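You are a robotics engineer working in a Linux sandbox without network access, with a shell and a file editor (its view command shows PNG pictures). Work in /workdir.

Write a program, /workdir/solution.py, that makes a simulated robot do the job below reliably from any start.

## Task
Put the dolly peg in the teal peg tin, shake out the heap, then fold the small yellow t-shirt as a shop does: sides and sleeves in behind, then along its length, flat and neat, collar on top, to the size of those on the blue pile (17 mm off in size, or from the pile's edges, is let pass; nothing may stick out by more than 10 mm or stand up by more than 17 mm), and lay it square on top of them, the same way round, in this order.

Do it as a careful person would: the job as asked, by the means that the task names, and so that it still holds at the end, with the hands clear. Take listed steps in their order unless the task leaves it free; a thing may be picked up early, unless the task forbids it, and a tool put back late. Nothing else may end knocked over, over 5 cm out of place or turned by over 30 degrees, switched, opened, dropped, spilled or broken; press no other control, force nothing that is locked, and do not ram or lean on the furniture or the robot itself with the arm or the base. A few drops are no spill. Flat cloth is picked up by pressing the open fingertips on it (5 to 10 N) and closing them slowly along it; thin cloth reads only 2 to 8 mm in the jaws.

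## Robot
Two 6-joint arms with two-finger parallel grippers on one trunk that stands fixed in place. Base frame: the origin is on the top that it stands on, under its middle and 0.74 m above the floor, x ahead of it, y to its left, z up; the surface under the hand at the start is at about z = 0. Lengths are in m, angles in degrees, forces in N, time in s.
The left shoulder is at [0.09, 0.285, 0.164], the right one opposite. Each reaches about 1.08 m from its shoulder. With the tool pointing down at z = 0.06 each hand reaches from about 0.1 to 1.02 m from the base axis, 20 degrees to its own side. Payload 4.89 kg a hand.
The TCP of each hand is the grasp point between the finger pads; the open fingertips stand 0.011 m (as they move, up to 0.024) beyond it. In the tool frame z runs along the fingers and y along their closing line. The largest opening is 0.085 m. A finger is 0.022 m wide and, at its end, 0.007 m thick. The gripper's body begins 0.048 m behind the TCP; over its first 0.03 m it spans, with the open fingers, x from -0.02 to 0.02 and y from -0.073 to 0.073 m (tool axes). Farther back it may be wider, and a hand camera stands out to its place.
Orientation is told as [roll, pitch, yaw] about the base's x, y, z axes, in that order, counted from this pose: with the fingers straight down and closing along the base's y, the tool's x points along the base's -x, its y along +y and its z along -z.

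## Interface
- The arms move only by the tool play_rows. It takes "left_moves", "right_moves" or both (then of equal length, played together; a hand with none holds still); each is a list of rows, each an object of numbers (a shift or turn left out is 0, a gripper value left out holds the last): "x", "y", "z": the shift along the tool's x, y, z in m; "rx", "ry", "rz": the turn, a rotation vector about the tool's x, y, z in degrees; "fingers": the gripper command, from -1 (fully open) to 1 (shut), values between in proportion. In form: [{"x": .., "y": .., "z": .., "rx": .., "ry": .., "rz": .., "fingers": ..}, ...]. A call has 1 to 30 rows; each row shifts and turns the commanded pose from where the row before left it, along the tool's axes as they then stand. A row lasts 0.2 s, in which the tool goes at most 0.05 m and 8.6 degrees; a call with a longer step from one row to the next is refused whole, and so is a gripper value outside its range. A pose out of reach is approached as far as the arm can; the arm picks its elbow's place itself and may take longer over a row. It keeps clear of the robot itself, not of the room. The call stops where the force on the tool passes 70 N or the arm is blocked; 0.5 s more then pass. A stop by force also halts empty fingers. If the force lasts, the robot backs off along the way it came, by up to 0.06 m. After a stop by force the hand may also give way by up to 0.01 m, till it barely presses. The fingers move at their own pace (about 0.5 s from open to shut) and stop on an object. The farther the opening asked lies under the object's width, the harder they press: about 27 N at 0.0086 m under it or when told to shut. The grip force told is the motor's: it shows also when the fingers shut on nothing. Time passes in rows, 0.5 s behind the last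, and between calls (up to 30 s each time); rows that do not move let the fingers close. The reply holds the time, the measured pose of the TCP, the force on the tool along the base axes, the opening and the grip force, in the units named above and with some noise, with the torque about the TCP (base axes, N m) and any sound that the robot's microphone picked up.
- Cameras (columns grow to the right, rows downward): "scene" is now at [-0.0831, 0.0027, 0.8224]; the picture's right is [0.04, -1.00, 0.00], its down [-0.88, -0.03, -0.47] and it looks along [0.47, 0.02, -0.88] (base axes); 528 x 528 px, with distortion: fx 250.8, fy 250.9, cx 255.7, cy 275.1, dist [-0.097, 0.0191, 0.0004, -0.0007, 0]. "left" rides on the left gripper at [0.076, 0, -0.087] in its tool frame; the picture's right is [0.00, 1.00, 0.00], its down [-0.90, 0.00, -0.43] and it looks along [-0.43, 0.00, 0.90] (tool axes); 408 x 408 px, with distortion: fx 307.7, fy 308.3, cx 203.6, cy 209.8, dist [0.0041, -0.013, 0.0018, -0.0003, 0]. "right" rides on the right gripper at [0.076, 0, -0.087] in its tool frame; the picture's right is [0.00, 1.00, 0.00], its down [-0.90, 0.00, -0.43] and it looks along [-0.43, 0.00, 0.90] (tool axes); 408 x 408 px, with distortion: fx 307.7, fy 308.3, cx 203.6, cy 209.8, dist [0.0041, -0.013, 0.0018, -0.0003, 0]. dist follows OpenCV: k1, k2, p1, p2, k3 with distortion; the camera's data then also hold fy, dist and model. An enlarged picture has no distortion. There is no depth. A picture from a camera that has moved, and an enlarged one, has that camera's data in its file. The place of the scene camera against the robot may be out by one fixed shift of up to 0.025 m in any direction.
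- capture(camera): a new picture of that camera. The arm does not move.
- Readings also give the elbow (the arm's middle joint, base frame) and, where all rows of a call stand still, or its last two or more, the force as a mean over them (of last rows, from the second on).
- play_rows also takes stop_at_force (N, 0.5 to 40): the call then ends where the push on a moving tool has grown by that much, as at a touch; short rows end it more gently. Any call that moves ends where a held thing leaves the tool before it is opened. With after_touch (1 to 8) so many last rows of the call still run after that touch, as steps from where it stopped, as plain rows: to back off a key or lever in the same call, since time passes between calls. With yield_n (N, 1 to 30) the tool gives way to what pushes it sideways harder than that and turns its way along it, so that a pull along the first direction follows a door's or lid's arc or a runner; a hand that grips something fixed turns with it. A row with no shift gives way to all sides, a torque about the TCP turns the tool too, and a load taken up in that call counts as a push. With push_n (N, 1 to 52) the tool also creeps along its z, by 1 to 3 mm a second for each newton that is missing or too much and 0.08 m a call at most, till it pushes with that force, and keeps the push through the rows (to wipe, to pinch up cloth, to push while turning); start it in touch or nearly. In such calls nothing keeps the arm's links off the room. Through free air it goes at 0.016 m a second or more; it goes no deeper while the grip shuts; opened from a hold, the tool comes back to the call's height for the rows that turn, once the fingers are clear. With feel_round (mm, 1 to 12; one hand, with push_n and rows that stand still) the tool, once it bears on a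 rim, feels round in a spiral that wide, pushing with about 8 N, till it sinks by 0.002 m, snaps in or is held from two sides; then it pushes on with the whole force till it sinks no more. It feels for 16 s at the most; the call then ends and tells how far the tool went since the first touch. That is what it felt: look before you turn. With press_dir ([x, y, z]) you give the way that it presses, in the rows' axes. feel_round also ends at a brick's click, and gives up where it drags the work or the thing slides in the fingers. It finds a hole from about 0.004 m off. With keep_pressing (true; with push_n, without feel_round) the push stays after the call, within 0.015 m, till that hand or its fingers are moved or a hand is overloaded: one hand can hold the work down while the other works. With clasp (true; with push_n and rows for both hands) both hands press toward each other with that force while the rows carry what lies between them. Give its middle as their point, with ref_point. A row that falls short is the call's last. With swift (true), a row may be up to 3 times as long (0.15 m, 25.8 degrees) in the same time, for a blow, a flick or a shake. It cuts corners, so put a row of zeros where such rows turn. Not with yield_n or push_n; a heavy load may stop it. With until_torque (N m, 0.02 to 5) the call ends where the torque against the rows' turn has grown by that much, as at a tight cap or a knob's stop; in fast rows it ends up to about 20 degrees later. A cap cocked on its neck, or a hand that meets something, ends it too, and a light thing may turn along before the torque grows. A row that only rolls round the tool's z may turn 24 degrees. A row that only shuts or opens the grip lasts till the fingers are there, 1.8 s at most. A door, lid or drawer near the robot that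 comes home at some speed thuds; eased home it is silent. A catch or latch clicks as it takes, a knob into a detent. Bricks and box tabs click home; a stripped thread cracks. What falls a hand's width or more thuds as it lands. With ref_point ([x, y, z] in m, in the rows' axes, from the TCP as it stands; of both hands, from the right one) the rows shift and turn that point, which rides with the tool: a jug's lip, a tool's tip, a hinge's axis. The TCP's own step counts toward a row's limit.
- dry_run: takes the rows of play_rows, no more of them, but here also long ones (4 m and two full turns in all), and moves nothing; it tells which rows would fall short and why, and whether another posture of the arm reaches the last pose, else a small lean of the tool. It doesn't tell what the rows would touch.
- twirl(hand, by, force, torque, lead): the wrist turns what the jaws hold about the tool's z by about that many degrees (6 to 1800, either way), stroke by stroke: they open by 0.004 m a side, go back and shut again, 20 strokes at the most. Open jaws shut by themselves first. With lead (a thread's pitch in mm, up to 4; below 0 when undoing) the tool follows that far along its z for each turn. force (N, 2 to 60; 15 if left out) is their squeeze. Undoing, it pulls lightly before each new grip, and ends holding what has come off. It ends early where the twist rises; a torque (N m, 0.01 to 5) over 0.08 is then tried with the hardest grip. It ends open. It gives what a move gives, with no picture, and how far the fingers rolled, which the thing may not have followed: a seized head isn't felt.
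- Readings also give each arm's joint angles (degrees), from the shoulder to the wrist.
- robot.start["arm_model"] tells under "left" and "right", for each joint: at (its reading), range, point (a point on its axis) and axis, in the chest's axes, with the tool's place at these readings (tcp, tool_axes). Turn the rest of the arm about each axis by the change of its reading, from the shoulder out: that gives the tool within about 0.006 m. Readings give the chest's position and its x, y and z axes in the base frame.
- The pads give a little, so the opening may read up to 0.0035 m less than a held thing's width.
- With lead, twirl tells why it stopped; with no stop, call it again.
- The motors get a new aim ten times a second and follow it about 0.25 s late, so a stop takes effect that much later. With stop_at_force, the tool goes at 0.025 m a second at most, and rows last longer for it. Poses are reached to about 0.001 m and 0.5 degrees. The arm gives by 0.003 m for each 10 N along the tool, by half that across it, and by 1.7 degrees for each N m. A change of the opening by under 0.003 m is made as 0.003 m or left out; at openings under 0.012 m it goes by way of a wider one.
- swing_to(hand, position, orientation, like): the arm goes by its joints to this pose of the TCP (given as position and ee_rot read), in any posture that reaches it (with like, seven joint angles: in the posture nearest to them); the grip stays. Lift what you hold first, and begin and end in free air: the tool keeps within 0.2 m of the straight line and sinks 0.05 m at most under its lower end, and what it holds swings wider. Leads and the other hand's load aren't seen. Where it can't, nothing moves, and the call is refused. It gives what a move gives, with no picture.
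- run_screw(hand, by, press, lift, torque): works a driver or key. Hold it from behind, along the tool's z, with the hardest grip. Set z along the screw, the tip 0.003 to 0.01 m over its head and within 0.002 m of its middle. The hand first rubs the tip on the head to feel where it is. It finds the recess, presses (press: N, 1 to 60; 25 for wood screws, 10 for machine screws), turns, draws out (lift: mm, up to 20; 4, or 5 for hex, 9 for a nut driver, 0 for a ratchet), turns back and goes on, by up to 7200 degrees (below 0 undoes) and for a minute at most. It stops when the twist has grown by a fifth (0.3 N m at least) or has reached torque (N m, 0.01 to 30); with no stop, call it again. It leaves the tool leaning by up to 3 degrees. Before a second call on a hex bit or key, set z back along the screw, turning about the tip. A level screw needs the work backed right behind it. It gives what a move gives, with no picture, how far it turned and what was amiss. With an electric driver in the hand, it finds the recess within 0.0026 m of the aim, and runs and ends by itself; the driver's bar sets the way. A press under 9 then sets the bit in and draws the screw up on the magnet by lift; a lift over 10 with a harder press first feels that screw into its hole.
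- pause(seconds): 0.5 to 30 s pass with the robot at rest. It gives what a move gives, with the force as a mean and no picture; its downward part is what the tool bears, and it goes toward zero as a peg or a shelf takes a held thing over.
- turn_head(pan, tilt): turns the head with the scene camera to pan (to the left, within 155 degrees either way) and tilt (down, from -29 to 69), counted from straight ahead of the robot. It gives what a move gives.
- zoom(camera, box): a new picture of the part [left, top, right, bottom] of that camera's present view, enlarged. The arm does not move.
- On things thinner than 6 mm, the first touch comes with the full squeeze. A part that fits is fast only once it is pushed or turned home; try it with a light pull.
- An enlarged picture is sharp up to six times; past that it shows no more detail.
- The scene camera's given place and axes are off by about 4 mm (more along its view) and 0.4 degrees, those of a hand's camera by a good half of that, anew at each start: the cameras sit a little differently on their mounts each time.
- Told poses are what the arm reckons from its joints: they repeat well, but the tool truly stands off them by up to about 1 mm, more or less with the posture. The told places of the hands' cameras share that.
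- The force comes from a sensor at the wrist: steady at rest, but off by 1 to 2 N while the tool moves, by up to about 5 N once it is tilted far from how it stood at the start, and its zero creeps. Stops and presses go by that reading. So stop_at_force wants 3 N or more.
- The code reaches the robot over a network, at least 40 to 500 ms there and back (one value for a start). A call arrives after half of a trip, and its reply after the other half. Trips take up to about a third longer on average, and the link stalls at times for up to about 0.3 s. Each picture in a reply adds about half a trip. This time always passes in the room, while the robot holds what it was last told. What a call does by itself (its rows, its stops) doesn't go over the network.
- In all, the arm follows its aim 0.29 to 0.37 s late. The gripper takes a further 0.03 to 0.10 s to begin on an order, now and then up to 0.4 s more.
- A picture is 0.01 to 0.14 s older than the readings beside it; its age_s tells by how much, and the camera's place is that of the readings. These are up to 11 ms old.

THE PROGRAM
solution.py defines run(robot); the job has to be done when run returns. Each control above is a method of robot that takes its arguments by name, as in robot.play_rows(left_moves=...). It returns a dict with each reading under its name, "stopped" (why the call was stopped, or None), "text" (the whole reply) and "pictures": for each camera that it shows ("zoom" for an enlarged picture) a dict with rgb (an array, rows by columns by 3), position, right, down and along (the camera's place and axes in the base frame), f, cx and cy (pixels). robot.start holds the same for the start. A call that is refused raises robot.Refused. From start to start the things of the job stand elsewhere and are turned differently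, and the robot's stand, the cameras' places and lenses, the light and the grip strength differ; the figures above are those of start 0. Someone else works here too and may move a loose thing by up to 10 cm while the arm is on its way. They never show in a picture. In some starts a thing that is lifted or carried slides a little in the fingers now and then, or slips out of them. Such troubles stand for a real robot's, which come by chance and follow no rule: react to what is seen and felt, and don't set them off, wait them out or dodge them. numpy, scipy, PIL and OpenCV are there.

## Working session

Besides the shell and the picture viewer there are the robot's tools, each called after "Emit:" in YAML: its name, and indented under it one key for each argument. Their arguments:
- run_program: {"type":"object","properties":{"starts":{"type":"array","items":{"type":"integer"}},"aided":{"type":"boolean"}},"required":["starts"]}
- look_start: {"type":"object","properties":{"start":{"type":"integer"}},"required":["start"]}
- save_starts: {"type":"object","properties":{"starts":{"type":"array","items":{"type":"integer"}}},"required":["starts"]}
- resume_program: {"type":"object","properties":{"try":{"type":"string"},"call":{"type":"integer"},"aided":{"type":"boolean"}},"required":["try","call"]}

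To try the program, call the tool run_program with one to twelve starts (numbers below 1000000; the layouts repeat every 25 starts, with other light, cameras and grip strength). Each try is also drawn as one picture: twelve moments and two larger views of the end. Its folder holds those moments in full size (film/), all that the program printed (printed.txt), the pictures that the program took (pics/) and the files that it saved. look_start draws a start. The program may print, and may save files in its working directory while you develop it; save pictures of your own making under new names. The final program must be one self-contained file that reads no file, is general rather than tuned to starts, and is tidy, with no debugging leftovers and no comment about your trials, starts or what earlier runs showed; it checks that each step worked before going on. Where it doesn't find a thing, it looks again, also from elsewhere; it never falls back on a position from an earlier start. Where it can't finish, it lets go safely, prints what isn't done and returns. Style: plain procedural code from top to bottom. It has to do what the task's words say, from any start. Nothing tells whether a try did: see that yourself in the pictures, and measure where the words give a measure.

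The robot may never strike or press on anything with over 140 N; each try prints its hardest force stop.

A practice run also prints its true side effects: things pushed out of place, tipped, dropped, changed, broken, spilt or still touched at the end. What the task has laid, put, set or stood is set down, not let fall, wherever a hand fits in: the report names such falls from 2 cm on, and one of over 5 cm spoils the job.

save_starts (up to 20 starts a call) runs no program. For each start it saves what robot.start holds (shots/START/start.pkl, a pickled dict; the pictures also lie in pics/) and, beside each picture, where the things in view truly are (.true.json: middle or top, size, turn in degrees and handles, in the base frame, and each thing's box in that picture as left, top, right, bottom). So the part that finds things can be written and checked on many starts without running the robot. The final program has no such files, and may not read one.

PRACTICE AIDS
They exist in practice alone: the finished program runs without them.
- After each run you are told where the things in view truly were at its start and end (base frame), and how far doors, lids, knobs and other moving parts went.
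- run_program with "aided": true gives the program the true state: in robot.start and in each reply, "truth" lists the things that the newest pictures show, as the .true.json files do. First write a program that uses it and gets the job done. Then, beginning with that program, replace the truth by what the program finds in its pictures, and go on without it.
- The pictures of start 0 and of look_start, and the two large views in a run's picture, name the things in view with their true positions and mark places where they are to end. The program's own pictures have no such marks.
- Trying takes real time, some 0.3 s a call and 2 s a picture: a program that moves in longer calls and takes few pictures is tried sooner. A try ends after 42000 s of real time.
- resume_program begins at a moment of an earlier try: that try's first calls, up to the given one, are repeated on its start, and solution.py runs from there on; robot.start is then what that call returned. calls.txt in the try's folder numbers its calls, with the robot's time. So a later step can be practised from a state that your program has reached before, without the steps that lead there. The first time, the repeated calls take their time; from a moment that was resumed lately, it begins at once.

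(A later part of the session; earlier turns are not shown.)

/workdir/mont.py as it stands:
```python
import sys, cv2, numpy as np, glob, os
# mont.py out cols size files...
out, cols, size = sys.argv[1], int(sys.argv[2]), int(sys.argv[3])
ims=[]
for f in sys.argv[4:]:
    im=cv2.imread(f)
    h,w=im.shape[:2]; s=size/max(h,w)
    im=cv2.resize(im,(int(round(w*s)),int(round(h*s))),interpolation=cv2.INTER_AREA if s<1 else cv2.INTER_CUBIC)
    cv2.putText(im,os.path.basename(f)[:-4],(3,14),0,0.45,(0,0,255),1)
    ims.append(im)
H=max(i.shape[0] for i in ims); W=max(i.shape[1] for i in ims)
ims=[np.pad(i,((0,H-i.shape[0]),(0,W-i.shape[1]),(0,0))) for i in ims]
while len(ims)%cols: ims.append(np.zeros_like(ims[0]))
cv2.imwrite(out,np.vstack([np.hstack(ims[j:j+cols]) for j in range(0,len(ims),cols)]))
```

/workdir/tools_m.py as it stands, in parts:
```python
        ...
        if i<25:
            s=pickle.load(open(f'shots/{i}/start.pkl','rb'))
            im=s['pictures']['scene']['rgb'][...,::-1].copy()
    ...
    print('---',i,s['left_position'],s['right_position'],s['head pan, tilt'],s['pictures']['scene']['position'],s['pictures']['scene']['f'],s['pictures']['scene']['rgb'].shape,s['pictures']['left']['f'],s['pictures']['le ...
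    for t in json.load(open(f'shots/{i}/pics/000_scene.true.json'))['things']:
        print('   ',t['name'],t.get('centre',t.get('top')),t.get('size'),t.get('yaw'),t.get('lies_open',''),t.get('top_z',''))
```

View /workdir/tmp/a.png

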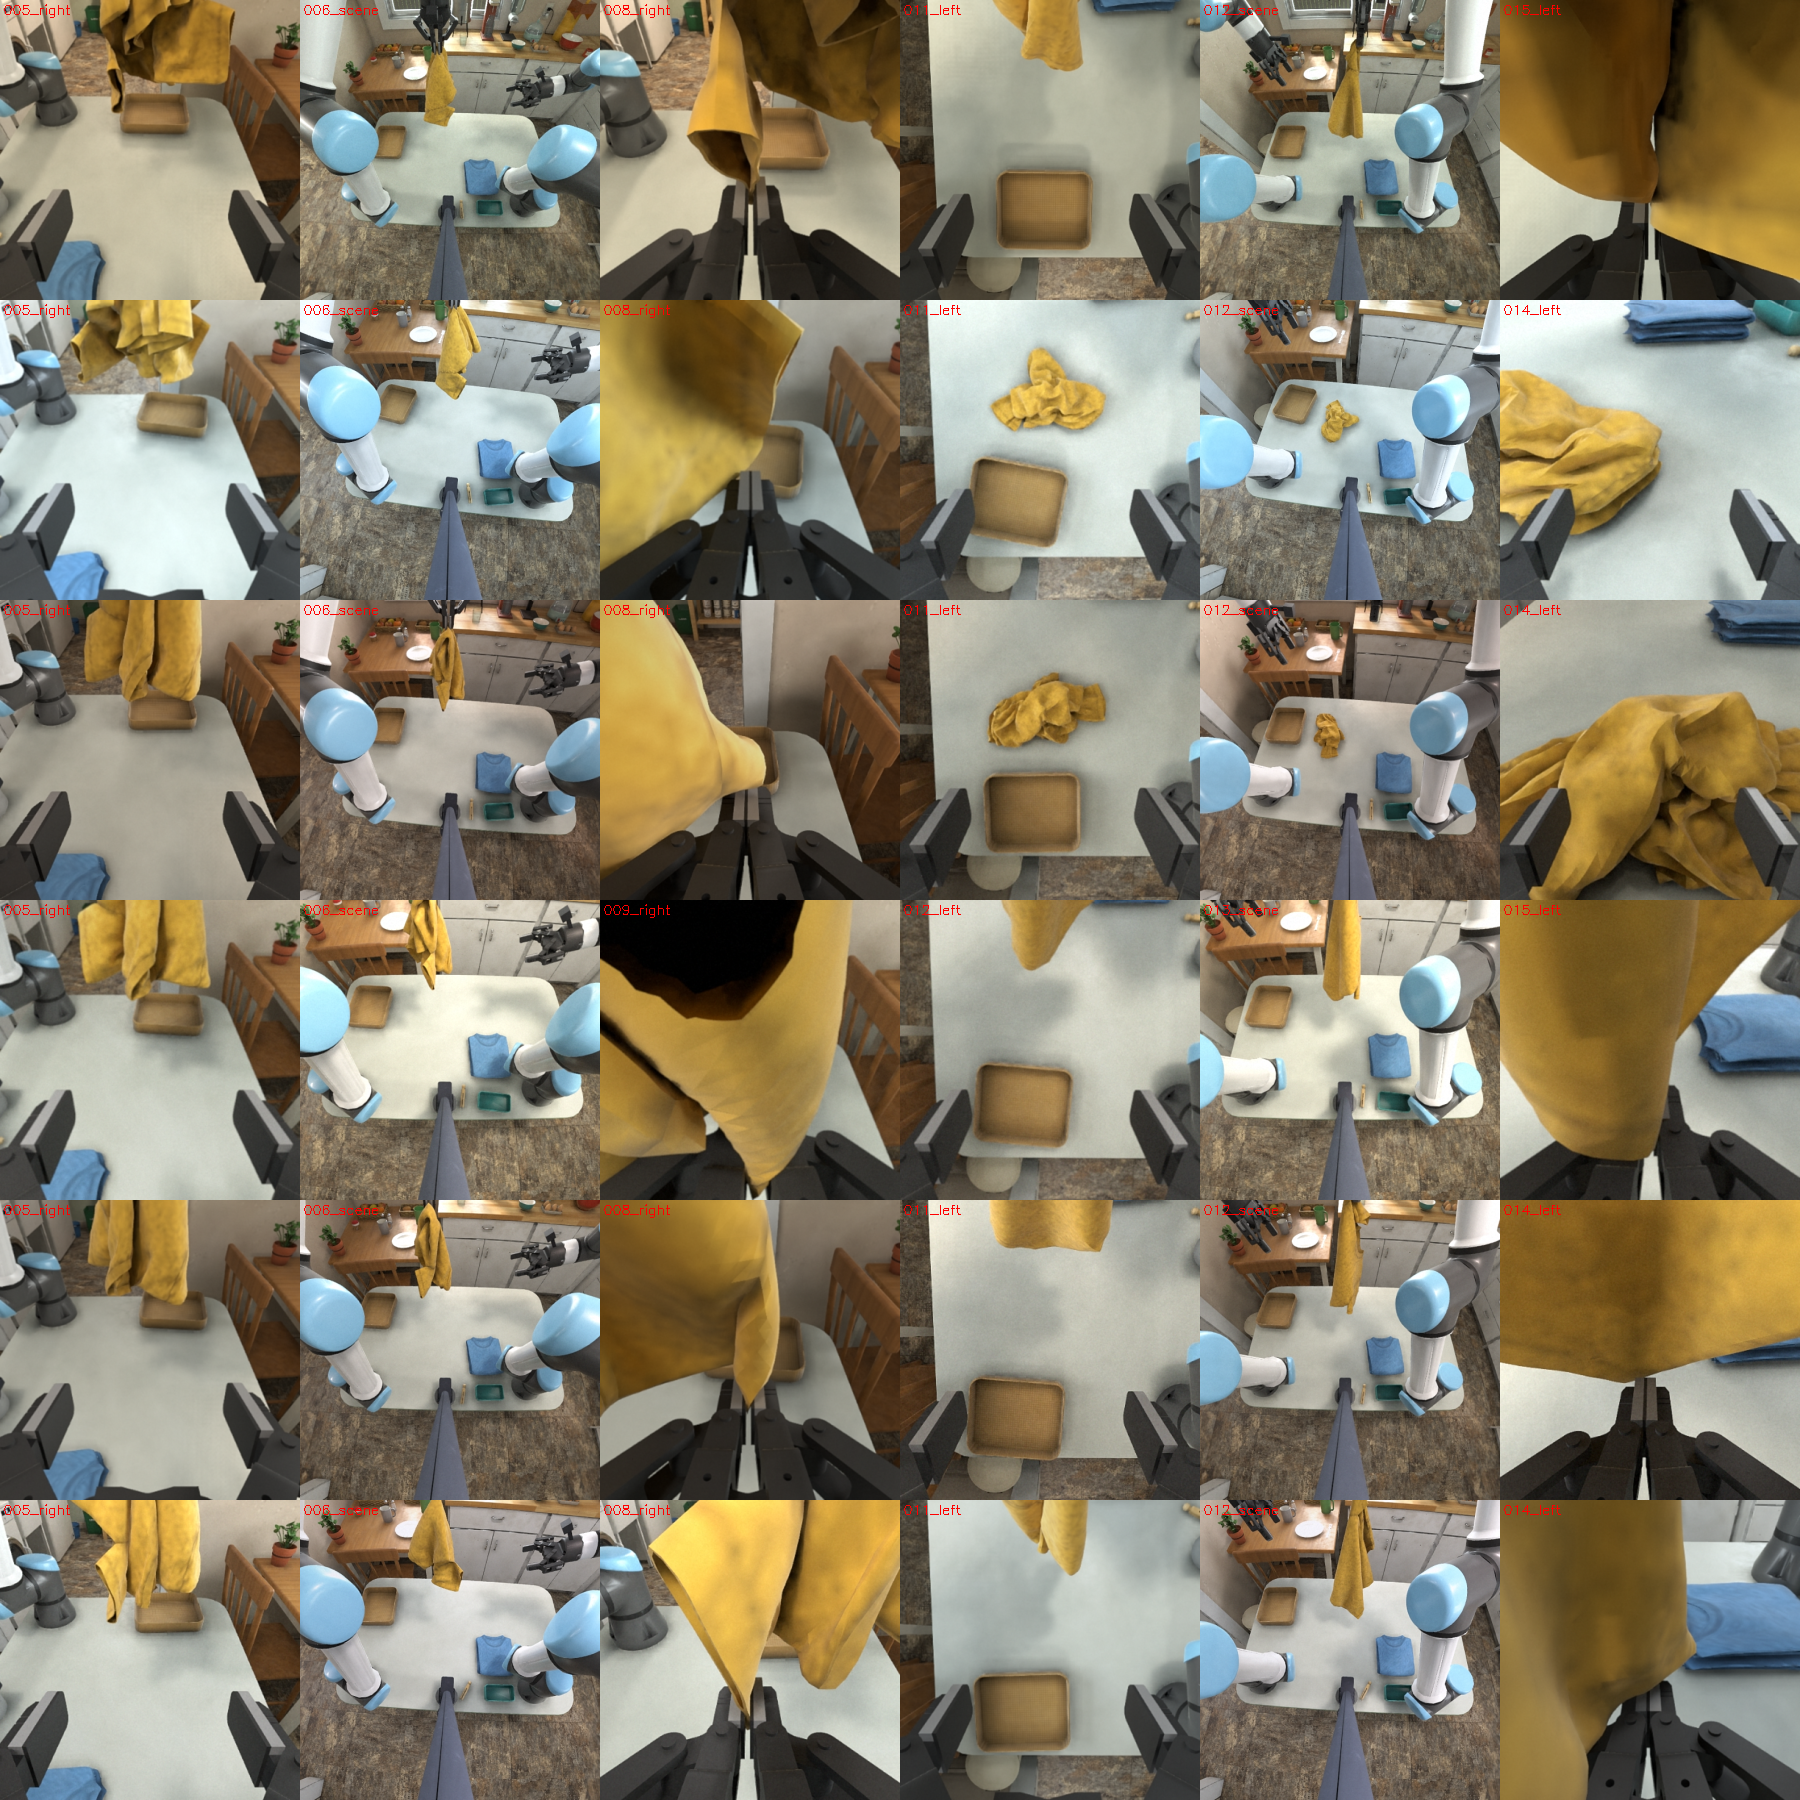

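```bash
cd /workdir
cat > vis.py <<'E'
import json, cv2, numpy as np
def load(f):
    p=json.load(open(f[:-4]+'.json'))
    for k in ('position','right','down','along'): p[k]=np.array(p[k])
    p['rgb']=cv2.imread(f)[...,::-1].copy()
    return p
def project(pic, P):
    d = np.asarray(P, float) - pic['position']
    z = d @ pic['along']
    x, y = d @ pic['right'] / z, d @ pic['down'] / z
    if pic.get('dist') is not None:
        k1, k2, p1, p2, k3 = pic['dist']
        r2 = x * x + y * y
        s = 1 + r2 * (k1 + r2 * (k2 + r2 * k3))
        x, y = x * s + 2 * p1 * x * y + p2 * (r2 + 2 * x * x), y * s + p1 * (r2 + 2 * y * y) + 2 * p2 * x * y
    return np.stack([pic['cx'] + pic['f'] * x, pic['cy'] + pic.get('fy', pic['f']) * y], -1)
def ortho(pic,x0,x1,y0,y1,z=0.,res=0.001,grid=0):
    xs=np.arange(x1,x0,-res); ys=np.arange(y1,y0,-res)
    X,Y=np.meshgrid(xs,ys,indexing='ij')
    uv=project(pic,np.stack([X,Y,np.full_like(X,z)],-1)).astype(np.float32)
    im=cv2.remap(pic['rgb'],uv[...,0],uv[...,1],cv2.INTER_CUBIC)[...,::-1].copy()
    if grid:
        for x in np.arange(np.ceil(x0/grid)*grid,x1,grid):
            for y in np.arange(np.ceil(y0/grid)*grid,y1,grid):
                cv2.drawMarker(im,(int(round((y1-y)/res)),int(round((x1-x)/res))),(0,0,255),cv2.MARKER_CROSS,5,1)
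            cv2.putText(im,'%.2f'%x,(0,int((x1-x)/res)),0,0.4,(255,0,0),1)
        for y in np.arange(np.ceil(y0/grid)*grid,y1,grid): cv2.putText(im,'%.2f'%y,(int((y1-y)/res),10),0,0.4,(255,0,0),1)
    return im
E
python3 - <<'E'
from vis import *
a=ortho(load('runs/007_start6/pics/024_zoom.png'),0.25,0.72,-0.25,0.35,0.003,0.0007,0.05)
b=ortho(load('runs/007_start0/pics/023_zoom.png'),0.25,0.72,-0.25,0.35,0.003,0.0007,0.05)
c=ortho(load('runs/004_start0/pics/002_zoom.png'),0.05,0.37,-0.35,-0.05,0.04,0.0005,0.05)
d=ortho(load('runs/004_start0/pics/000_scene.png'),-0.15,0.81,-0.75,0.75,0.0,0.0015,0.1)
top=np.hstack([a,b]); bot=np.hstack([c[:640],d[:640]]); W=max(top.shape[1],bot.shape[1])
cv2.imwrite('tmp/a.png',np.vstack([np.pad(i,((0,0),(0,W-i.shape[1]),(0,0))) for i in (top,bot)]))
E
```

```text
(no output)
```

View /workdir/tmp/a.png

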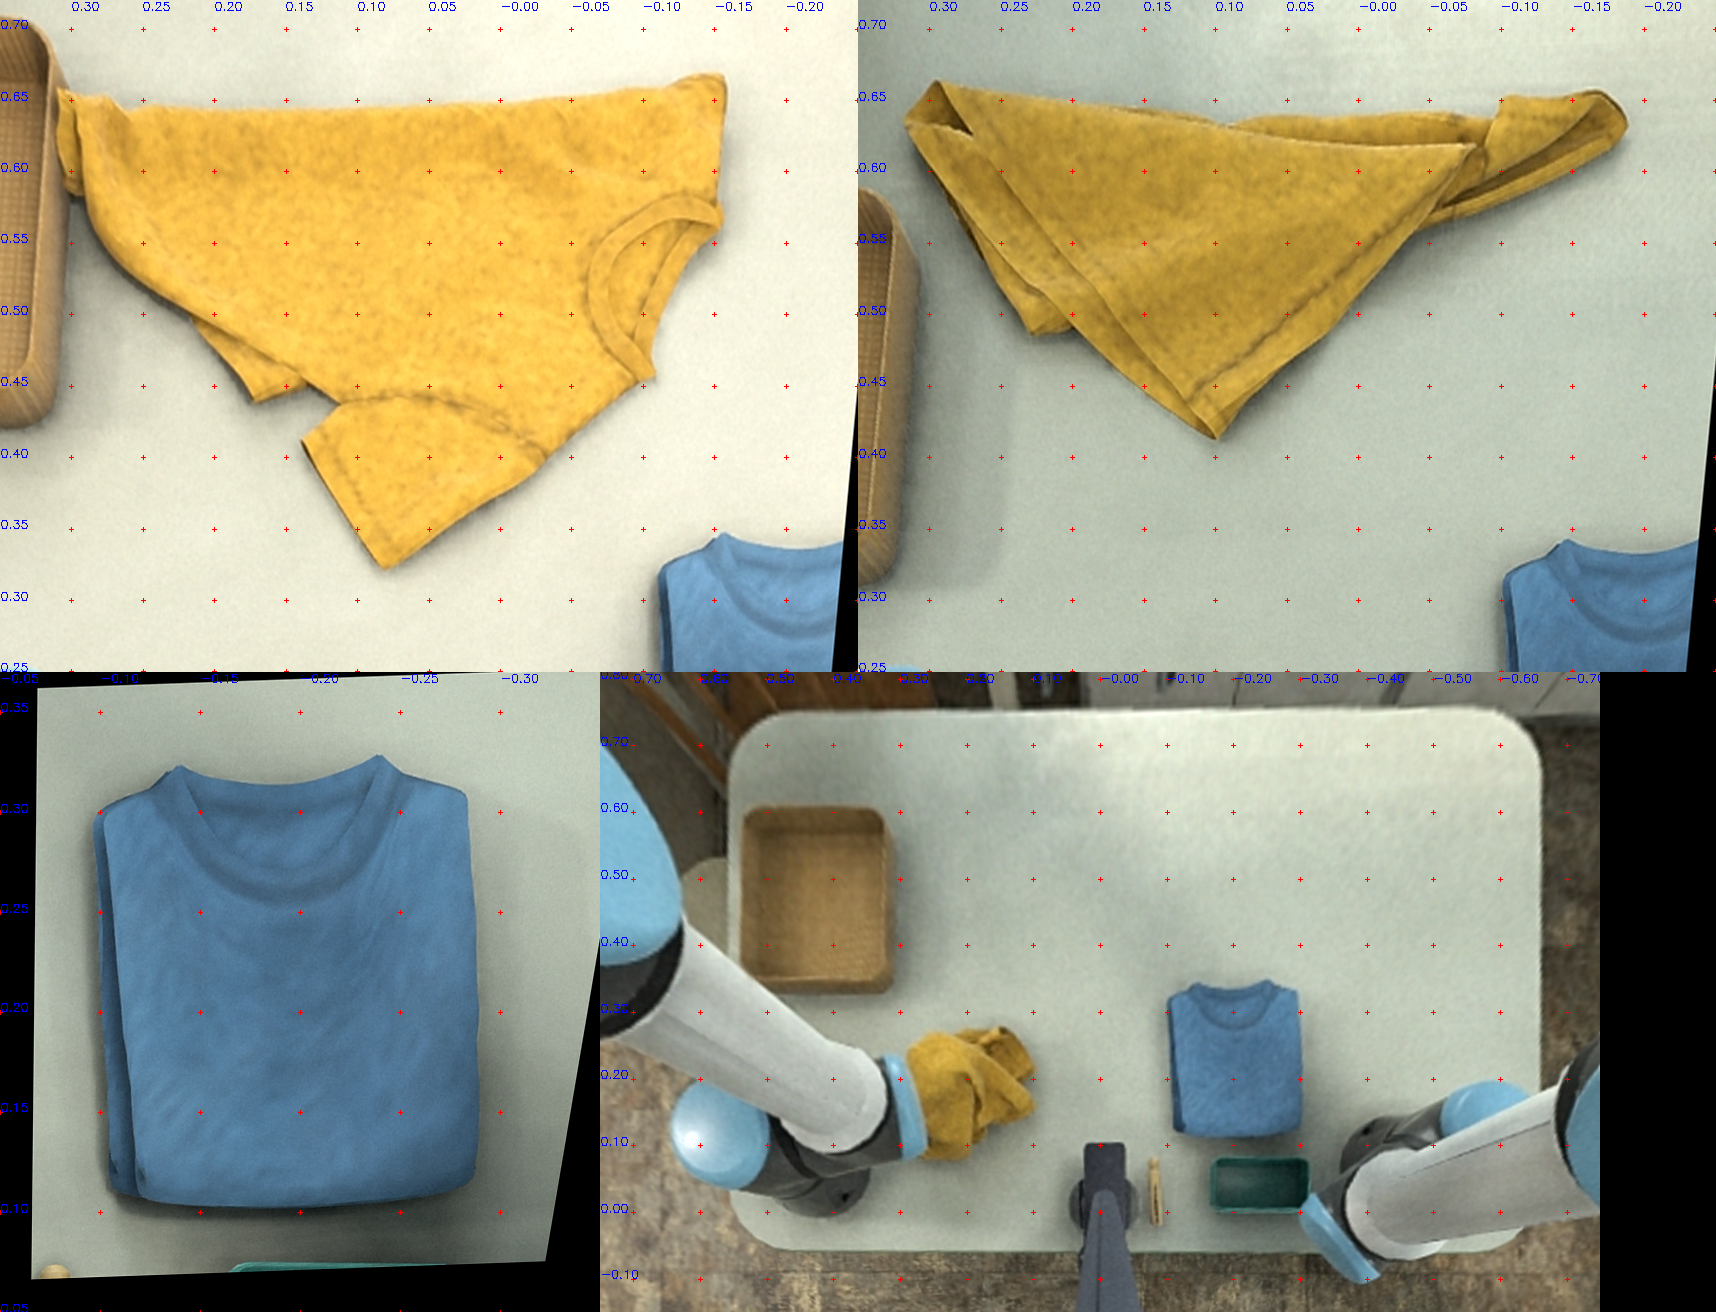

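```bash
cd /workdir; cat > tmp/col.py <<'E'
import sys; sys.path.insert(0,'.')
from vis import *
import pickle,glob
def feats(rgb,white):
    c=(rgb.astype(float)+2)/(white+2)
    return c[...,2]/c[...,1], c[...,1]/c[...,0]
def stat(pic,P,white):
    uv=project(pic,P).round().astype(int); n=pic['rgb'].shape[0]
    ok=(uv>=0).all(1)&(uv<n).all(1)
    if ok.sum()<10: return None
    px=pic['rgb'][uv[ok,1],uv[ok,0]]
    a,b=feats(px,white)
    return 'b/g %.2f-%.2f g/r %.2f-%.2f'%(*np.percentile(a,[5,95]),*np.percentile(b,[5,95]))
def patch(c,r): 
    g=np.linspace(-r,r,15); return np.array([[c[0]+a,c[1]+b,c[2]] for a in g for b in g])
for i in range(0,25,2):
    s=pickle.load(open(f'shots/{i}/start.pkl','rb'))
    T={t['name']:t for t in json.load(open(f'shots/{i}/pics/000_scene.true.json'))['things']}
    p=s['pictures']['scene']
    uv=project(p,patch((0.5,0,0),0.12)).round().astype(int); white=np.median(p['rgb'][uv[:,1],uv[:,0]],0)
    print(i,white,'shirt',stat(p,patch((0.17,0.18,0.05),0.03),white),'| basket',stat(p,patch(T['ironing basket']['centre'],0.08),white),'| pile',stat(p,patch((0.24,-0.19,0.04),0.03),white),'| tin',stat(p,patch(np.array(T['tin']['top'])+[0,0.03,0.02],0.015),white),'| peg',stat(p,patch(T['dolly peg']['centre'],0.002),white))
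# table outline
for i in range(0,25,2):
    s=pickle.load(open(f'shots/{i}/start.pkl','rb')); p=s['pictures']['scene']
    im=ortho(p,-0.15,0.9,-0.8,0.8,0,0.002)
    g=im.astype(float).min(-1)
    w=np.median(g[150:250,350:450]); m=g>0.55*w
    col=lambda y:int((0.8-y)/0.002); row=lambda x:int((0.9-x)/0.002)
    def run(a): return np.argmin(a)*0.002
    print(i,'far',[round(0.5+run(m[row(0.5)::-1,col(y)]),3) for y in (0.25,0.1)],'right',round(-0.2-run(m[row(0.62),col(-0.2):]),3),'near',round(0.03-run(m[row(0.03):,col(0.15)]),3),end=' ; ')
E
python3 tmp/col.py
```

```text
0 [181. 192. 177.] shirt b/g 0.32-0.53 g/r 0.70-0.78 | basket b/g 0.63-0.69 g/r 0.75-0.78 | pile b/g 1.34-1.40 g/r 1.33-1.44 | tin b/g 0.98-1.05 g/r 1.19-1.63 | peg b/g 0.83-0.90 g/r 0.87-0.90
2 [211. 213. 200.] shirt b/g 0.41-0.56 g/r 0.76-0.79 | basket b/g 0.66-0.73 g/r 0.77-0.81 | pile b/g 1.32-1.36 g/r 1.36-1.44 | tin b/g 1.01-1.06 g/r 1.68-2.27 | peg b/g 0.71-0.85 g/r 0.83-0.90
4 [235. 234. 217.] shirt b/g 0.36-0.54 g/r 0.72-0.79 | basket b/g 0.64-0.71 g/r 0.76-0.80 | pile b/g 1.31-1.36 g/r 1.35-1.44 | tin b/g 0.94-1.02 g/r 2.08-2.54 | peg b/g 0.71-0.82 g/r 0.82-0.89
6 [243. 241. 219.] shirt b/g 0.42-0.58 g/r 0.77-0.85 | basket b/g 0.65-0.71 g/r 0.77-0.82 | pile b/g 1.34-1.41 g/r 1.36-1.46 | tin b/g 1.00-1.06 g/r 1.27-2.09 | peg b/g 0.65-0.83 g/r 0.82-0.88
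8 [227. 236. 223.] shirt b/g 0.41-0.57 g/r 0.77-0.81 | basket b/g 0.64-0.72 g/r 0.76-0.82 | pile b/g 1.31-1.37 g/r 1.36-1.47 | tin b/g 0.98-1.04 g/r 2.02-2.53 | peg b/g 0.75-0.85 g/r 0.86-0.89
10 [216. 216. 214.] shirt b/g 0.40-0.54 g/r 0.76-0.81 | basket b/g 0.64-0.75 g/r 0.77-0.83 | pile b/g 1.29-1.33 g/r 1.36-1.43 | tin b/g 0.99-1.06 g/r 2.12-2.64 | peg b/g 0.82-0.85 g/r 0.89-0.91
12 [207. 217. 209.] shirt b/g 0.38-0.53 g/r 0.73-0.80 | basket b/g 0.66-0.72 g/r 0.77-0.81 | pile b/g 1.33-1.36 g/r 1.41-1.47 | tin b/g 0.99-1.04 g/r 1.83-3.48 | peg b/g 0.72-0.79 g/r 0.85-0.88
14 [229. 212. 189.] shirt b/g 0.37-0.53 g/r 0.72-0.80 | basket b/g 0.64-0.69 g/r 0.75-0.79 | pile b/g 1.33-1.39 g/r 1.36-1.44 | tin b/g 1.00-1.06 g/r 2.05-2.33 | peg b/g 0.76-0.85 g/r 0.82-0.89
16 [221. 235. 237.] shirt b/g 0.35-0.56 g/r 0.70-0.79 | basket b/g 0.66-0.76 g/r 0.76-0.81 | pile b/g 1.32-1.35 g/r 1.38-1.45 | tin b/g 1.01-1.04 g/r 2.02-2.48 | peg b/g 0.57-0.82 g/r 0.78-0.89
18 [224. 223. 203.] shirt b/g 0.40-0.56 g/r 0.76-0.82 | basket b/g 0.64-0.70 g/r 0.75-0.79 | pile b/g 1.32-1.42 g/r 1.28-1.47 | tin b/g 1.00-1.03 g/r 1.43-2.04 | peg b/g 0.83-0.98 g/r 0.87-0.97
20 [179. 179. 171.] shirt b/g 0.34-0.53 g/r 0.70-0.78 | basket b/g 0.65-0.72 g/r 0.76-0.80 | pile b/g 1.34-1.39 g/r 1.36-1.44 | tin b/g 1.00-1.07 g/r 2.14-2.56 | peg b/g 0.84-0.95 g/r 0.88-0.96
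22 [215. 219. 207.] shirt b/g 0.37-0.53 g/r 0.72-0.80 | basket b/g 0.64-0.70 g/r 0.77-0.81 | pile b/g 1.32-1.39 g/r 1.39-1.49 | tin b/g 0.98-1.02 g/r 1.22-1.91 | peg b/g 0.71-0.82 g/r 0.84-0.89
24 [230. 230. 221.] shirt b/g 0.38-0.54 g/r 0.72-0.79 | basket b/g 0.65-0.73 g/r 0.76-0.80 | pile b/g 1.33-1.38 g/r 1.38-1.47 | tin b/g 0.99-1.03 g/r 1.68-2.16 | peg b/g 0.70-0.80 g/r 0.81-0.86
0 far [np.float64(0.756), np.float64(0.756)] right -0.664 near -0.06 ; 2 far [np.float64(0.766), np.float64(0.766)] right -0.658 near -0.06 ; 4 far [np.float64(0.774), np.float64(0.776)] right -0.644 near -0.058 ; 6 far [np.float64(0.748), np.float64(0.748)] right -0.522 near -0.068 ; 8 far [np.float64(0.754), np.float64(0.754)] right -0.608 near -0.064 ; 10 far [np.float64(0.776), np.float64(0.776)] right -0.662 near -0.056 ; 12 far [np.float64(0.784), np.float64(0.784)] right -0.626 near -0.054 ; 14 far [np.float64(0.74), np.float64(0.74)] right -0.2 near -0.07 ; 16 far [np.float64(0.772), np.float64(0.772)] right -0.656 near -0.058 ; 18 far [np.float64(0.752), np.float64(0.754)] right -0.63 near -0.062 ; 20 far [np.float64(0.746), np.float64(0.746)] right -0.62 near -0.062 ; 22 far [np.float64(0.76), np.float64(0.76)] right -0.604 near -0.058 ; 24 far [np.float64(0.764), np.float64(0.766)] right -0.626 near -0.068 ; 
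```

```bash
cd /workdir; cat > dev.py <<'E'

LOG = open("log.txt", "w")
def say(*a):
    print(*a, file=LOG, flush=True)
def start_id(robot):
    T = {0: (0.5716, 0.3984), 1: (0.6022, 0.3664), 2: (0.5525, 0.3899), 3: (0.5689, 0.2973), 4: (0.5522, 0.4323), 5: (0.4442, 0.4156), 6: (0.453, 0.4144), 7: (0.4917, 0.3953), 8: (0.623, 0.4898), 9: (0.5048, 0.3463), 10: (0.4682, 0.3079), 11: (0.4797, 0.2914)}
    p = robot.start['left_position']
    return min(T, key=lambda k: abs(T[k][0] - p[0]) + abs(T[k][1] - p[1]))
def shirt_truth():
    return ([t for t in NOW['reply'].get('truth', []) if 'yellow' in t['name']] + [None])[0]
def tr():
    t = shirt_truth()
    if t:
        say('   TRUTH c', t['centre'], 'own', t.get('own_corners'), 'neck', t.get('neck'), 'open', t.get('lies_open'), 'top', t.get('top_z'))
def trace(r, hands):
    say('  t=%.1f' % r['time_s'], *['%s %s %s w=%.4f F=%s' % (h[0], r[h + '_position'], [round(a) for a in r[h + '_ee_rot']], r[h + '_grip_width'], r[h + '_ft_force']) for h in hands], (r['stopped'] or '')[:200],
        *[l[:300] for l in r['text'].split('\n') if not l.startswith(('time_s', 'left_', 'right_', 'chest', 'head pan', 'left joints', 'right joints', 'stopped'))])
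COUNT = [0]
def keep(name, img, marks=()):
    im = np.ascontiguousarray(img[..., ::-1])
    for p in marks:
        cv2.circle(im, tuple(int(v) for v in to_cell(p[:2])[::-1]), 4, (0, 0, 255), 1)
    COUNT[0] += 1
    cv2.imwrite('v%02d_%s.png' % (COUNT[0], name), im[::-1, ::-1])
E
cat > core.py <<'E'
import time
import numpy as np
import cv2
from scipy import ndimage, optimize
from scipy.spatial.transform import Rotation

HANDS = ('left', 'right')
SIDE = {'left': 1, 'right': -1}
OTHER = {'left': 'right', 'right': 'left'}
OPEN = 0.085
CELL = 0.0015
MAP_ORIGIN = np.array([-0.12, -0.75])
MAP_SHAPE = (680, 950)
NOW = {}


def down(yaw=0.0, pitch=0.0, roll=0.0):
    return Rotation.from_euler('xyz', [roll, pitch, yaw], degrees=True).as_matrix() @ np.diag([-1.0, 1.0, -1.0])


def heard(reply):
    if 'left_position' in reply:
        NOW['reply'] = reply
    return reply


def place(hand):
    return np.array(NOW['reply'][hand + '_position'], float)


def axes(hand):
    roll, pitch, yaw = NOW['reply'][hand + '_ee_rot']
    return down(yaw, pitch, roll)


def opening(hand):
    return NOW['reply'][hand + '_grip_width']


def fingers(width):
    return float(np.clip(1 - 2 * width / OPEN, -1, 1))


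def unit(v):
    v = np.asarray(v, float)
    return v / max(np.linalg.norm(v), 1e-9)


def at(xy, z):
    return np.array([xy[0], xy[1], z], float)


def rows_through(ways, step, turn):
    rows = {hand: [] for hand in ways}
    last = {hand: (place(hand), axes(hand)) for hand in ways}
    for index in range(max(len(way) for way in ways.values())):
        legs, count = {}, 1
        for hand, way in ways.items():
            target, frame, width = way[index] if index < len(way) else (None, None, None)
            origin, start = last[hand]
            target = origin if target is None else np.asarray(target, float)
            frame = start if frame is None else frame
            spin = Rotation.from_matrix(start.T @ frame).as_rotvec(degrees=True)
            count = max(count, int(np.ceil(max(np.linalg.norm(target - origin) / step, np.linalg.norm(spin) / turn) - 1e-6)))
            legs[hand] = (target - origin, start, spin, width)
            last[hand] = (target, frame)
        for hand, (shift, start, spin, width) in legs.items():
            for k in range(count):
                frame = start @ Rotation.from_rotvec(spin * k / count, degrees=True).as_matrix()
                row = dict(zip(('x', 'y', 'z', 'rx', 'ry', 'rz'), map(float, np.r_[frame.T @ shift, spin] / count)))
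                if width is not None:
                    row['fingers'] = fingers(width)
                rows[hand].append(row)
    return rows


def play(robot, rows, **options):
    reply = heard(robot.play_rows(**{hand + '_moves': r for hand, r in rows.items()}, **options))
    trace(reply, rows)
    return reply


def move(robot, ways, step=0.048, turn=8.4, **options):
    rows = rows_through(ways, step, turn)
    for first in range(0, len(next(iter(rows.values()))), 30):
        reply = play(robot, {hand: r[first:first + 30] for hand, r in rows.items()}, **options)
        if reply['stopped']:
            return False
    return True


def project(pic, points):
    d = np.asarray(points, np.float32) - pic['position'].astype(np.float32)
    depth = np.maximum(d @ pic['along'].astype(np.float32), 1e-3)
    x, y = d @ pic['right'].astype(np.float32) / depth, d @ pic['down'].astype(np.float32) / depth
    if pic.get('dist') is not None:
        k1, k2, p1, p2, k3 = map(float, pic['dist'])
        r2 = np.minimum(x * x + y * y, 2.5)
        s = 1 + r2 * (k1 + r2 * (k2 + r2 * k3))
        x, y = x * s + 2 * p1 * x * y + p2 * (r2 + 2 * x * x), y * s + p1 * (r2 + 2 * y * y) + 2 * p2 * x * y
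    return np.stack([pic['cx'] + pic['f'] * x, pic['cy'] + pic.get('fy', pic['f']) * y], -1).astype(np.float32)


def to_cell(xy):
    return (np.asarray(xy, float) - MAP_ORIGIN) / CELL


def to_xy(cell):
    return MAP_ORIGIN + CELL * np.asarray(cell, float)


def top_view(pic, z=0.003):
    rows, cols = np.mgrid[0:MAP_SHAPE[0]:5, 0:MAP_SHAPE[1]:5] + 2.0
    xy = to_xy(np.stack([rows, cols], -1))
    uv = project(pic, np.concatenate([xy, np.full_like(xy[..., :1], z)], -1))
    uv = cv2.resize(uv, MAP_SHAPE[::-1], interpolation=cv2.INTER_LINEAR)
    return cv2.remap(pic['rgb'], uv[..., 0], uv[..., 1], cv2.INTER_LINEAR)


def table_white(view):
    px = view[::4, ::4].reshape(-1, 3).astype(np.float32)
    px = px[px.min(1) > 0.72 * px.max(1)]
    px = px[px.sum(1) > 0.6 * np.percentile(px.sum(1), 95)]
    return np.median(px, 0)


def ratios(view, white=None):
    white = table_white(view) if white is None else white
    c = (cv2.GaussianBlur(view.astype(np.float32), (0, 0), 0.7) + 3) / (white + 3)
    return c[..., 2] / c[..., 1], c[..., 1] / c[..., 0], c[..., 1]


def shirt_mask(view):
    bg, gr, light = ratios(view)
    core = ndimage.binary_opening((bg < 0.55) & (gr > 0.66) & (gr < 0.95) & (light > 0.25), iterations=2)
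    labels, count = ndimage.label(core)
    if count == 0:
        return core
    core = labels == 1 + np.argmax(np.bincount(labels.ravel())[1:])
    wide = (bg < 0.68) & (cv2.dilate(core.astype(np.uint8), np.ones((11, 11), np.uint8)) > 0)
    return ndimage.binary_fill_holes(ndimage.binary_propagation(core, mask=wide | core))


def outline(mask):
    contours, _ = cv2.findContours(mask.astype(np.uint8), cv2.RETR_EXTERNAL, cv2.CHAIN_APPROX_NONE)
    return to_xy(max(contours, key=cv2.contourArea)[:, 0, ::-1])


def inward_from(mask, tip, reach=0.035):
    points = to_xy(np.argwhere(mask))
    return unit(points[np.linalg.norm(points - tip, axis=1) < reach].mean(0) - tip)


def jaw_yaw(hand, xy, line):
    """Yaw that lays the tool's x along the line, either way round, nearest to the arm's heading."""
    heading = np.degrees(np.arctan2(xy[1] - 0.42 * SIDE[hand], xy[0] - 0.06))
    return heading + (np.degrees(np.arctan2(line[1], line[0])) - heading + 90) % 180 - 90


def look(robot, hand, name='look'):
    pic = heard(robot.capture(camera=hand))['pictures'][hand]
    tr()
    return top_view(pic)
E
cat > e.py <<'E'
def pinch(robot, spots, w0, mode):
    move(robot, {h: [(at(p, 0.09), down(y), w0), (at(p, 0.03), None, None)] for h, (p, y) in spots.items()})
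    if mode == 0:
        play(robot, {h: [dict(z=0.005), dict(x=0.0), dict(x=0.0), dict(fingers=fingers(w0 / 2)), dict(fingers=1.0)] for h in spots}, push_n=6)
    else:
        move(robot, {h: [(at(p, 0.0205), None, None), (None, None, None), (None, None, None)] for h, (p, y) in spots.items()})
        play(robot, {h: [dict(z=-0.0004, fingers=fingers(w0 * (1 - k / 5))) for k in range(1, 6)] + [dict(fingers=1.0)] for h in spots})
    for h in spots:
        heard(robot.capture(camera=h))

def run(robot):
    heard(robot.start)
    k = start_id(robot); say('id', k, time.time())
    mode, w0, inset = k % 2, (0.035, 0.055)[(k // 2) % 2], (0.018, 0.022)[(k // 2) % 2]
    say('variant', mode, w0, inset)
    c = np.array(shirt_truth()['centre'][:2]) + np.random.default_rng(k).uniform(-0.02, 0.02, 2)
    park = {h: (0.5, -0.08 + 0.52 * SIDE[h], 0.4) for h in HANDS}
    move(robot, {'left': [(at(c, 0.16), down(0), 0.045), (at(c, 0.088), None, None), (None, None, 0.0)], 'right': [(park['right'], down(0), OPEN)]})
    move(robot, {'left': [(at(c + [0.03, 0], 0.3), None, None), ((0.55, -0.25, 0.45), None, None), ((0.55, -0.2, 0.35), None, None), ((0.55, 0.17, 0.035), None, None), (None, None, 0.05)]})
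    move(robot, {'left': [((0.55, 0.19, 0.12), None, OPEN), (park['left'], None, None)], 'right': [((0.5, -0.5, 0.42), None, None), ((0.46, -0.05, 0.52), None, None)]})
    view = look(robot, 'right'); mask = shirt_mask(view); edge = outline(mask)
    tip = edge[np.argmax(np.linalg.norm(edge - [0.55, 0.17], axis=1))]
    if k >= 8:
        own = np.array(shirt_truth()['own_corners'])[:2, :2]
        hull = cv2.convexHull(edge.astype(np.float32))[:, 0]
        dist = np.linalg.norm(hull[None] - own[:, None], axis=2)
        if dist.min() < 0.02:
            tip = hull[np.argmin(dist.min(0))].astype(float); say('hem corner')
    way = inward_from(mask, tip); spot = tip + inset * way
    keep('a', view, [tip, spot])
    pinch(robot, {'right': (spot, jaw_yaw('right', spot, way))}, w0, mode)
    move(robot, {'right': [(at(spot, 0.3), None, None), ((0.52, 0.15, 0.6), down(0), None), ((0.55, 0.13, 0.52), None, None), ((0.55, -0.38, 0.035), down(-90), None)]})
    move(robot, {'left': [((0.46, 0.08, 0.52), None, None)]})
    view = look(robot, 'left'); mask = shirt_mask(view); edge = outline(mask)
    tip = edge[np.argmax(np.linalg.norm(edge - place('right')[:2], axis=1))]
    way = inward_from(mask, tip); spot = tip + inset * way
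    keep('b', view, [tip, spot])
    yaw = np.degrees(np.arctan2(-way[1], -way[0]))
    yaw = jaw_yaw('left', spot, way)
    pinch(robot, {'left': (spot, yaw)}, w0, mode)
    d = np.linalg.norm(place('left') - place('right')); say('d', d)
    yl = -90 if yaw < 0 else 90
    move(robot, {h: [((0.58, -0.12 + SIDE[h] * (d / 2 - 0.01), 0.33), down(yl if h == 'left' else -90), None)] for h in HANDS})
    play(robot, {h: [dict(zip('xyz', map(float, axes(h).T @ [0, SIDE[h] * 0.005, 0])))] * 10 for h in HANDS}, stop_at_force=3)
    d = np.linalg.norm(place('left') - place('right')); say('d2', d)
    w = d / 2 - 0.003
    x0, x1 = (0.42, 0.72) if (k // 4) % 2 == 0 else (0.74, 0.43)
    move(robot, {h: [((x0, -0.12 + SIDE[h] * w, 0.3), None, None), ((x1, -0.12 + SIDE[h] * w, 0.035), None, None), (None, None, 0.05)] for h in HANDS})
    move(robot, {'left': [((x1, -0.10 + w, 0.12), None, OPEN), (park['left'], down(0), None)], 'right': [((x1, -0.14 - w, 0.12), None, OPEN), ((0.46, -0.12, 0.55), down(0), None)]})
    view = look(robot, 'right')
    keep('c', view)
    say(time.time())
E
cat > mk.sh <<'E'
#!/bin/bash
cat core.py dev.py "${@:-e.py}" > solution.py; python3 -m py_compile solution.py; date
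E
chmod +x mk.sh; ./mk.sh; python3 - <<'E'
import sys,time; sys.path.insert(0,'.')
from vis import load
import core, cv2, numpy as np
out=[]
for f in ['runs/007_start1/pics/011_left.png','runs/007_start3/pics/011_left.png','runs/006_start1/pics/002_left.png','runs/004_start0/pics/036_left.png']:
    t=time.time(); v=core.top_view(load(f),0.01); m=core.shirt_mask(v); print(time.time()-t)
    v=v[...,::-1].copy(); cs,_=cv2.findContours(m.astype(np.uint8),0,1); cv2.drawContours(v,cs,-1,(0,0,255),1); out.append(v[::-1,::-1][:,100:570])
cv2.imwrite('tmp/a.png',np.hstack(out))
E
```

```text
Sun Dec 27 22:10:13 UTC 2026
0.05699563026428223
0.04173398017883301
0.04128861427307129
0.04536557197570801
```

View /workdir/tmp/a.png

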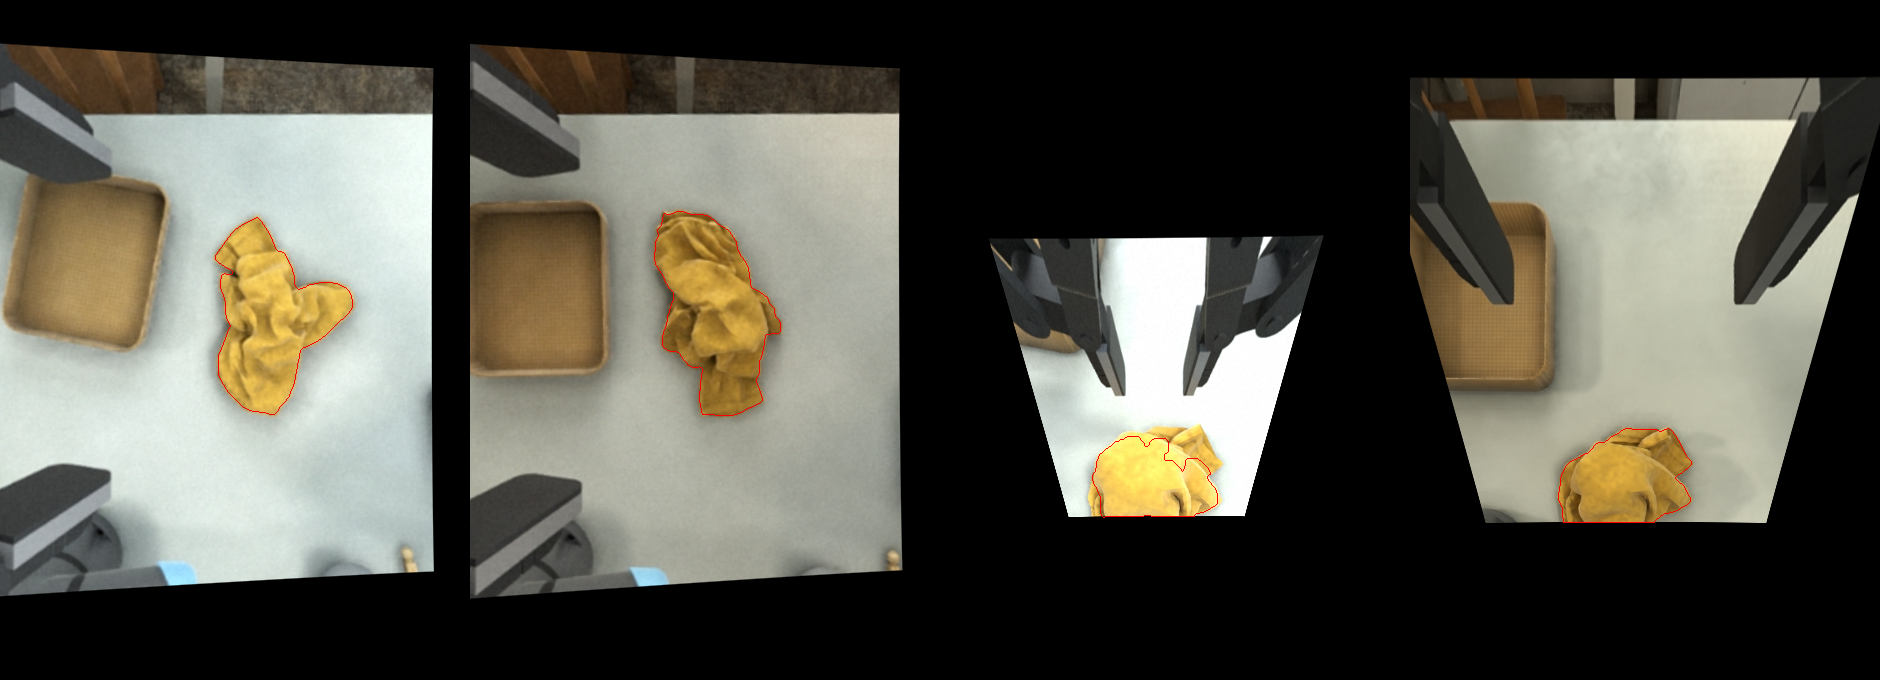

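```bash
cd /workdir; sed -i 's/(bg < 0.55) & (gr > 0.66) & (gr < 0.95)/(bg < 0.58) \& (gr > 0.66) \& (gr < 1.05)/' core.py; ./mk.sh
cat > vm.py <<'E'
import sys,glob,cv2,numpy as np
# vm.py run pattern cols scale [starts]   montage of cropped top views
run,pat,cols,sc=sys.argv[1],sys.argv[2],int(sys.argv[3]),float(sys.argv[4])
ds=sorted(glob.glob(f'runs/{run}_*'),key=lambda d:int(d.split('start')[-1].split('_')[0]))
if len(sys.argv)>5: ds=[d for d in ds if d.split('start')[-1].split('_')[0] in sys.argv[5:]]
ims=[]
for d in ds:
    for f in sorted(glob.glob(f'{d}/v*{pat}.png')):
        im=cv2.imread(f)
        if im.shape[:2]==(680,950): im=im[70:480,220:800]
        im=cv2.resize(im,None,fx=sc,fy=sc,interpolation=cv2.INTER_AREA)
        cv2.putText(im,d.split('start')[-1]+' '+f.split('/')[-1][1:-4],(3,14),0,0.5,(0,0,255),1); ims.append(im)
H=max(i.shape[0] for i in ims); W=max(i.shape[1] for i in ims)
ims=[np.pad(i,((0,H-i.shape[0]),(0,W-i.shape[1]),(0,0))) for i in ims]
while len(ims)%cols: ims.append(np.zeros_like(ims[0]))
cv2.imwrite('tmp/a.png',np.vstack([np.hstack(ims[j:j+cols]) for j in range(0,len(ims),cols)]))
E
```

```text
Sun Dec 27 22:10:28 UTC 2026
```

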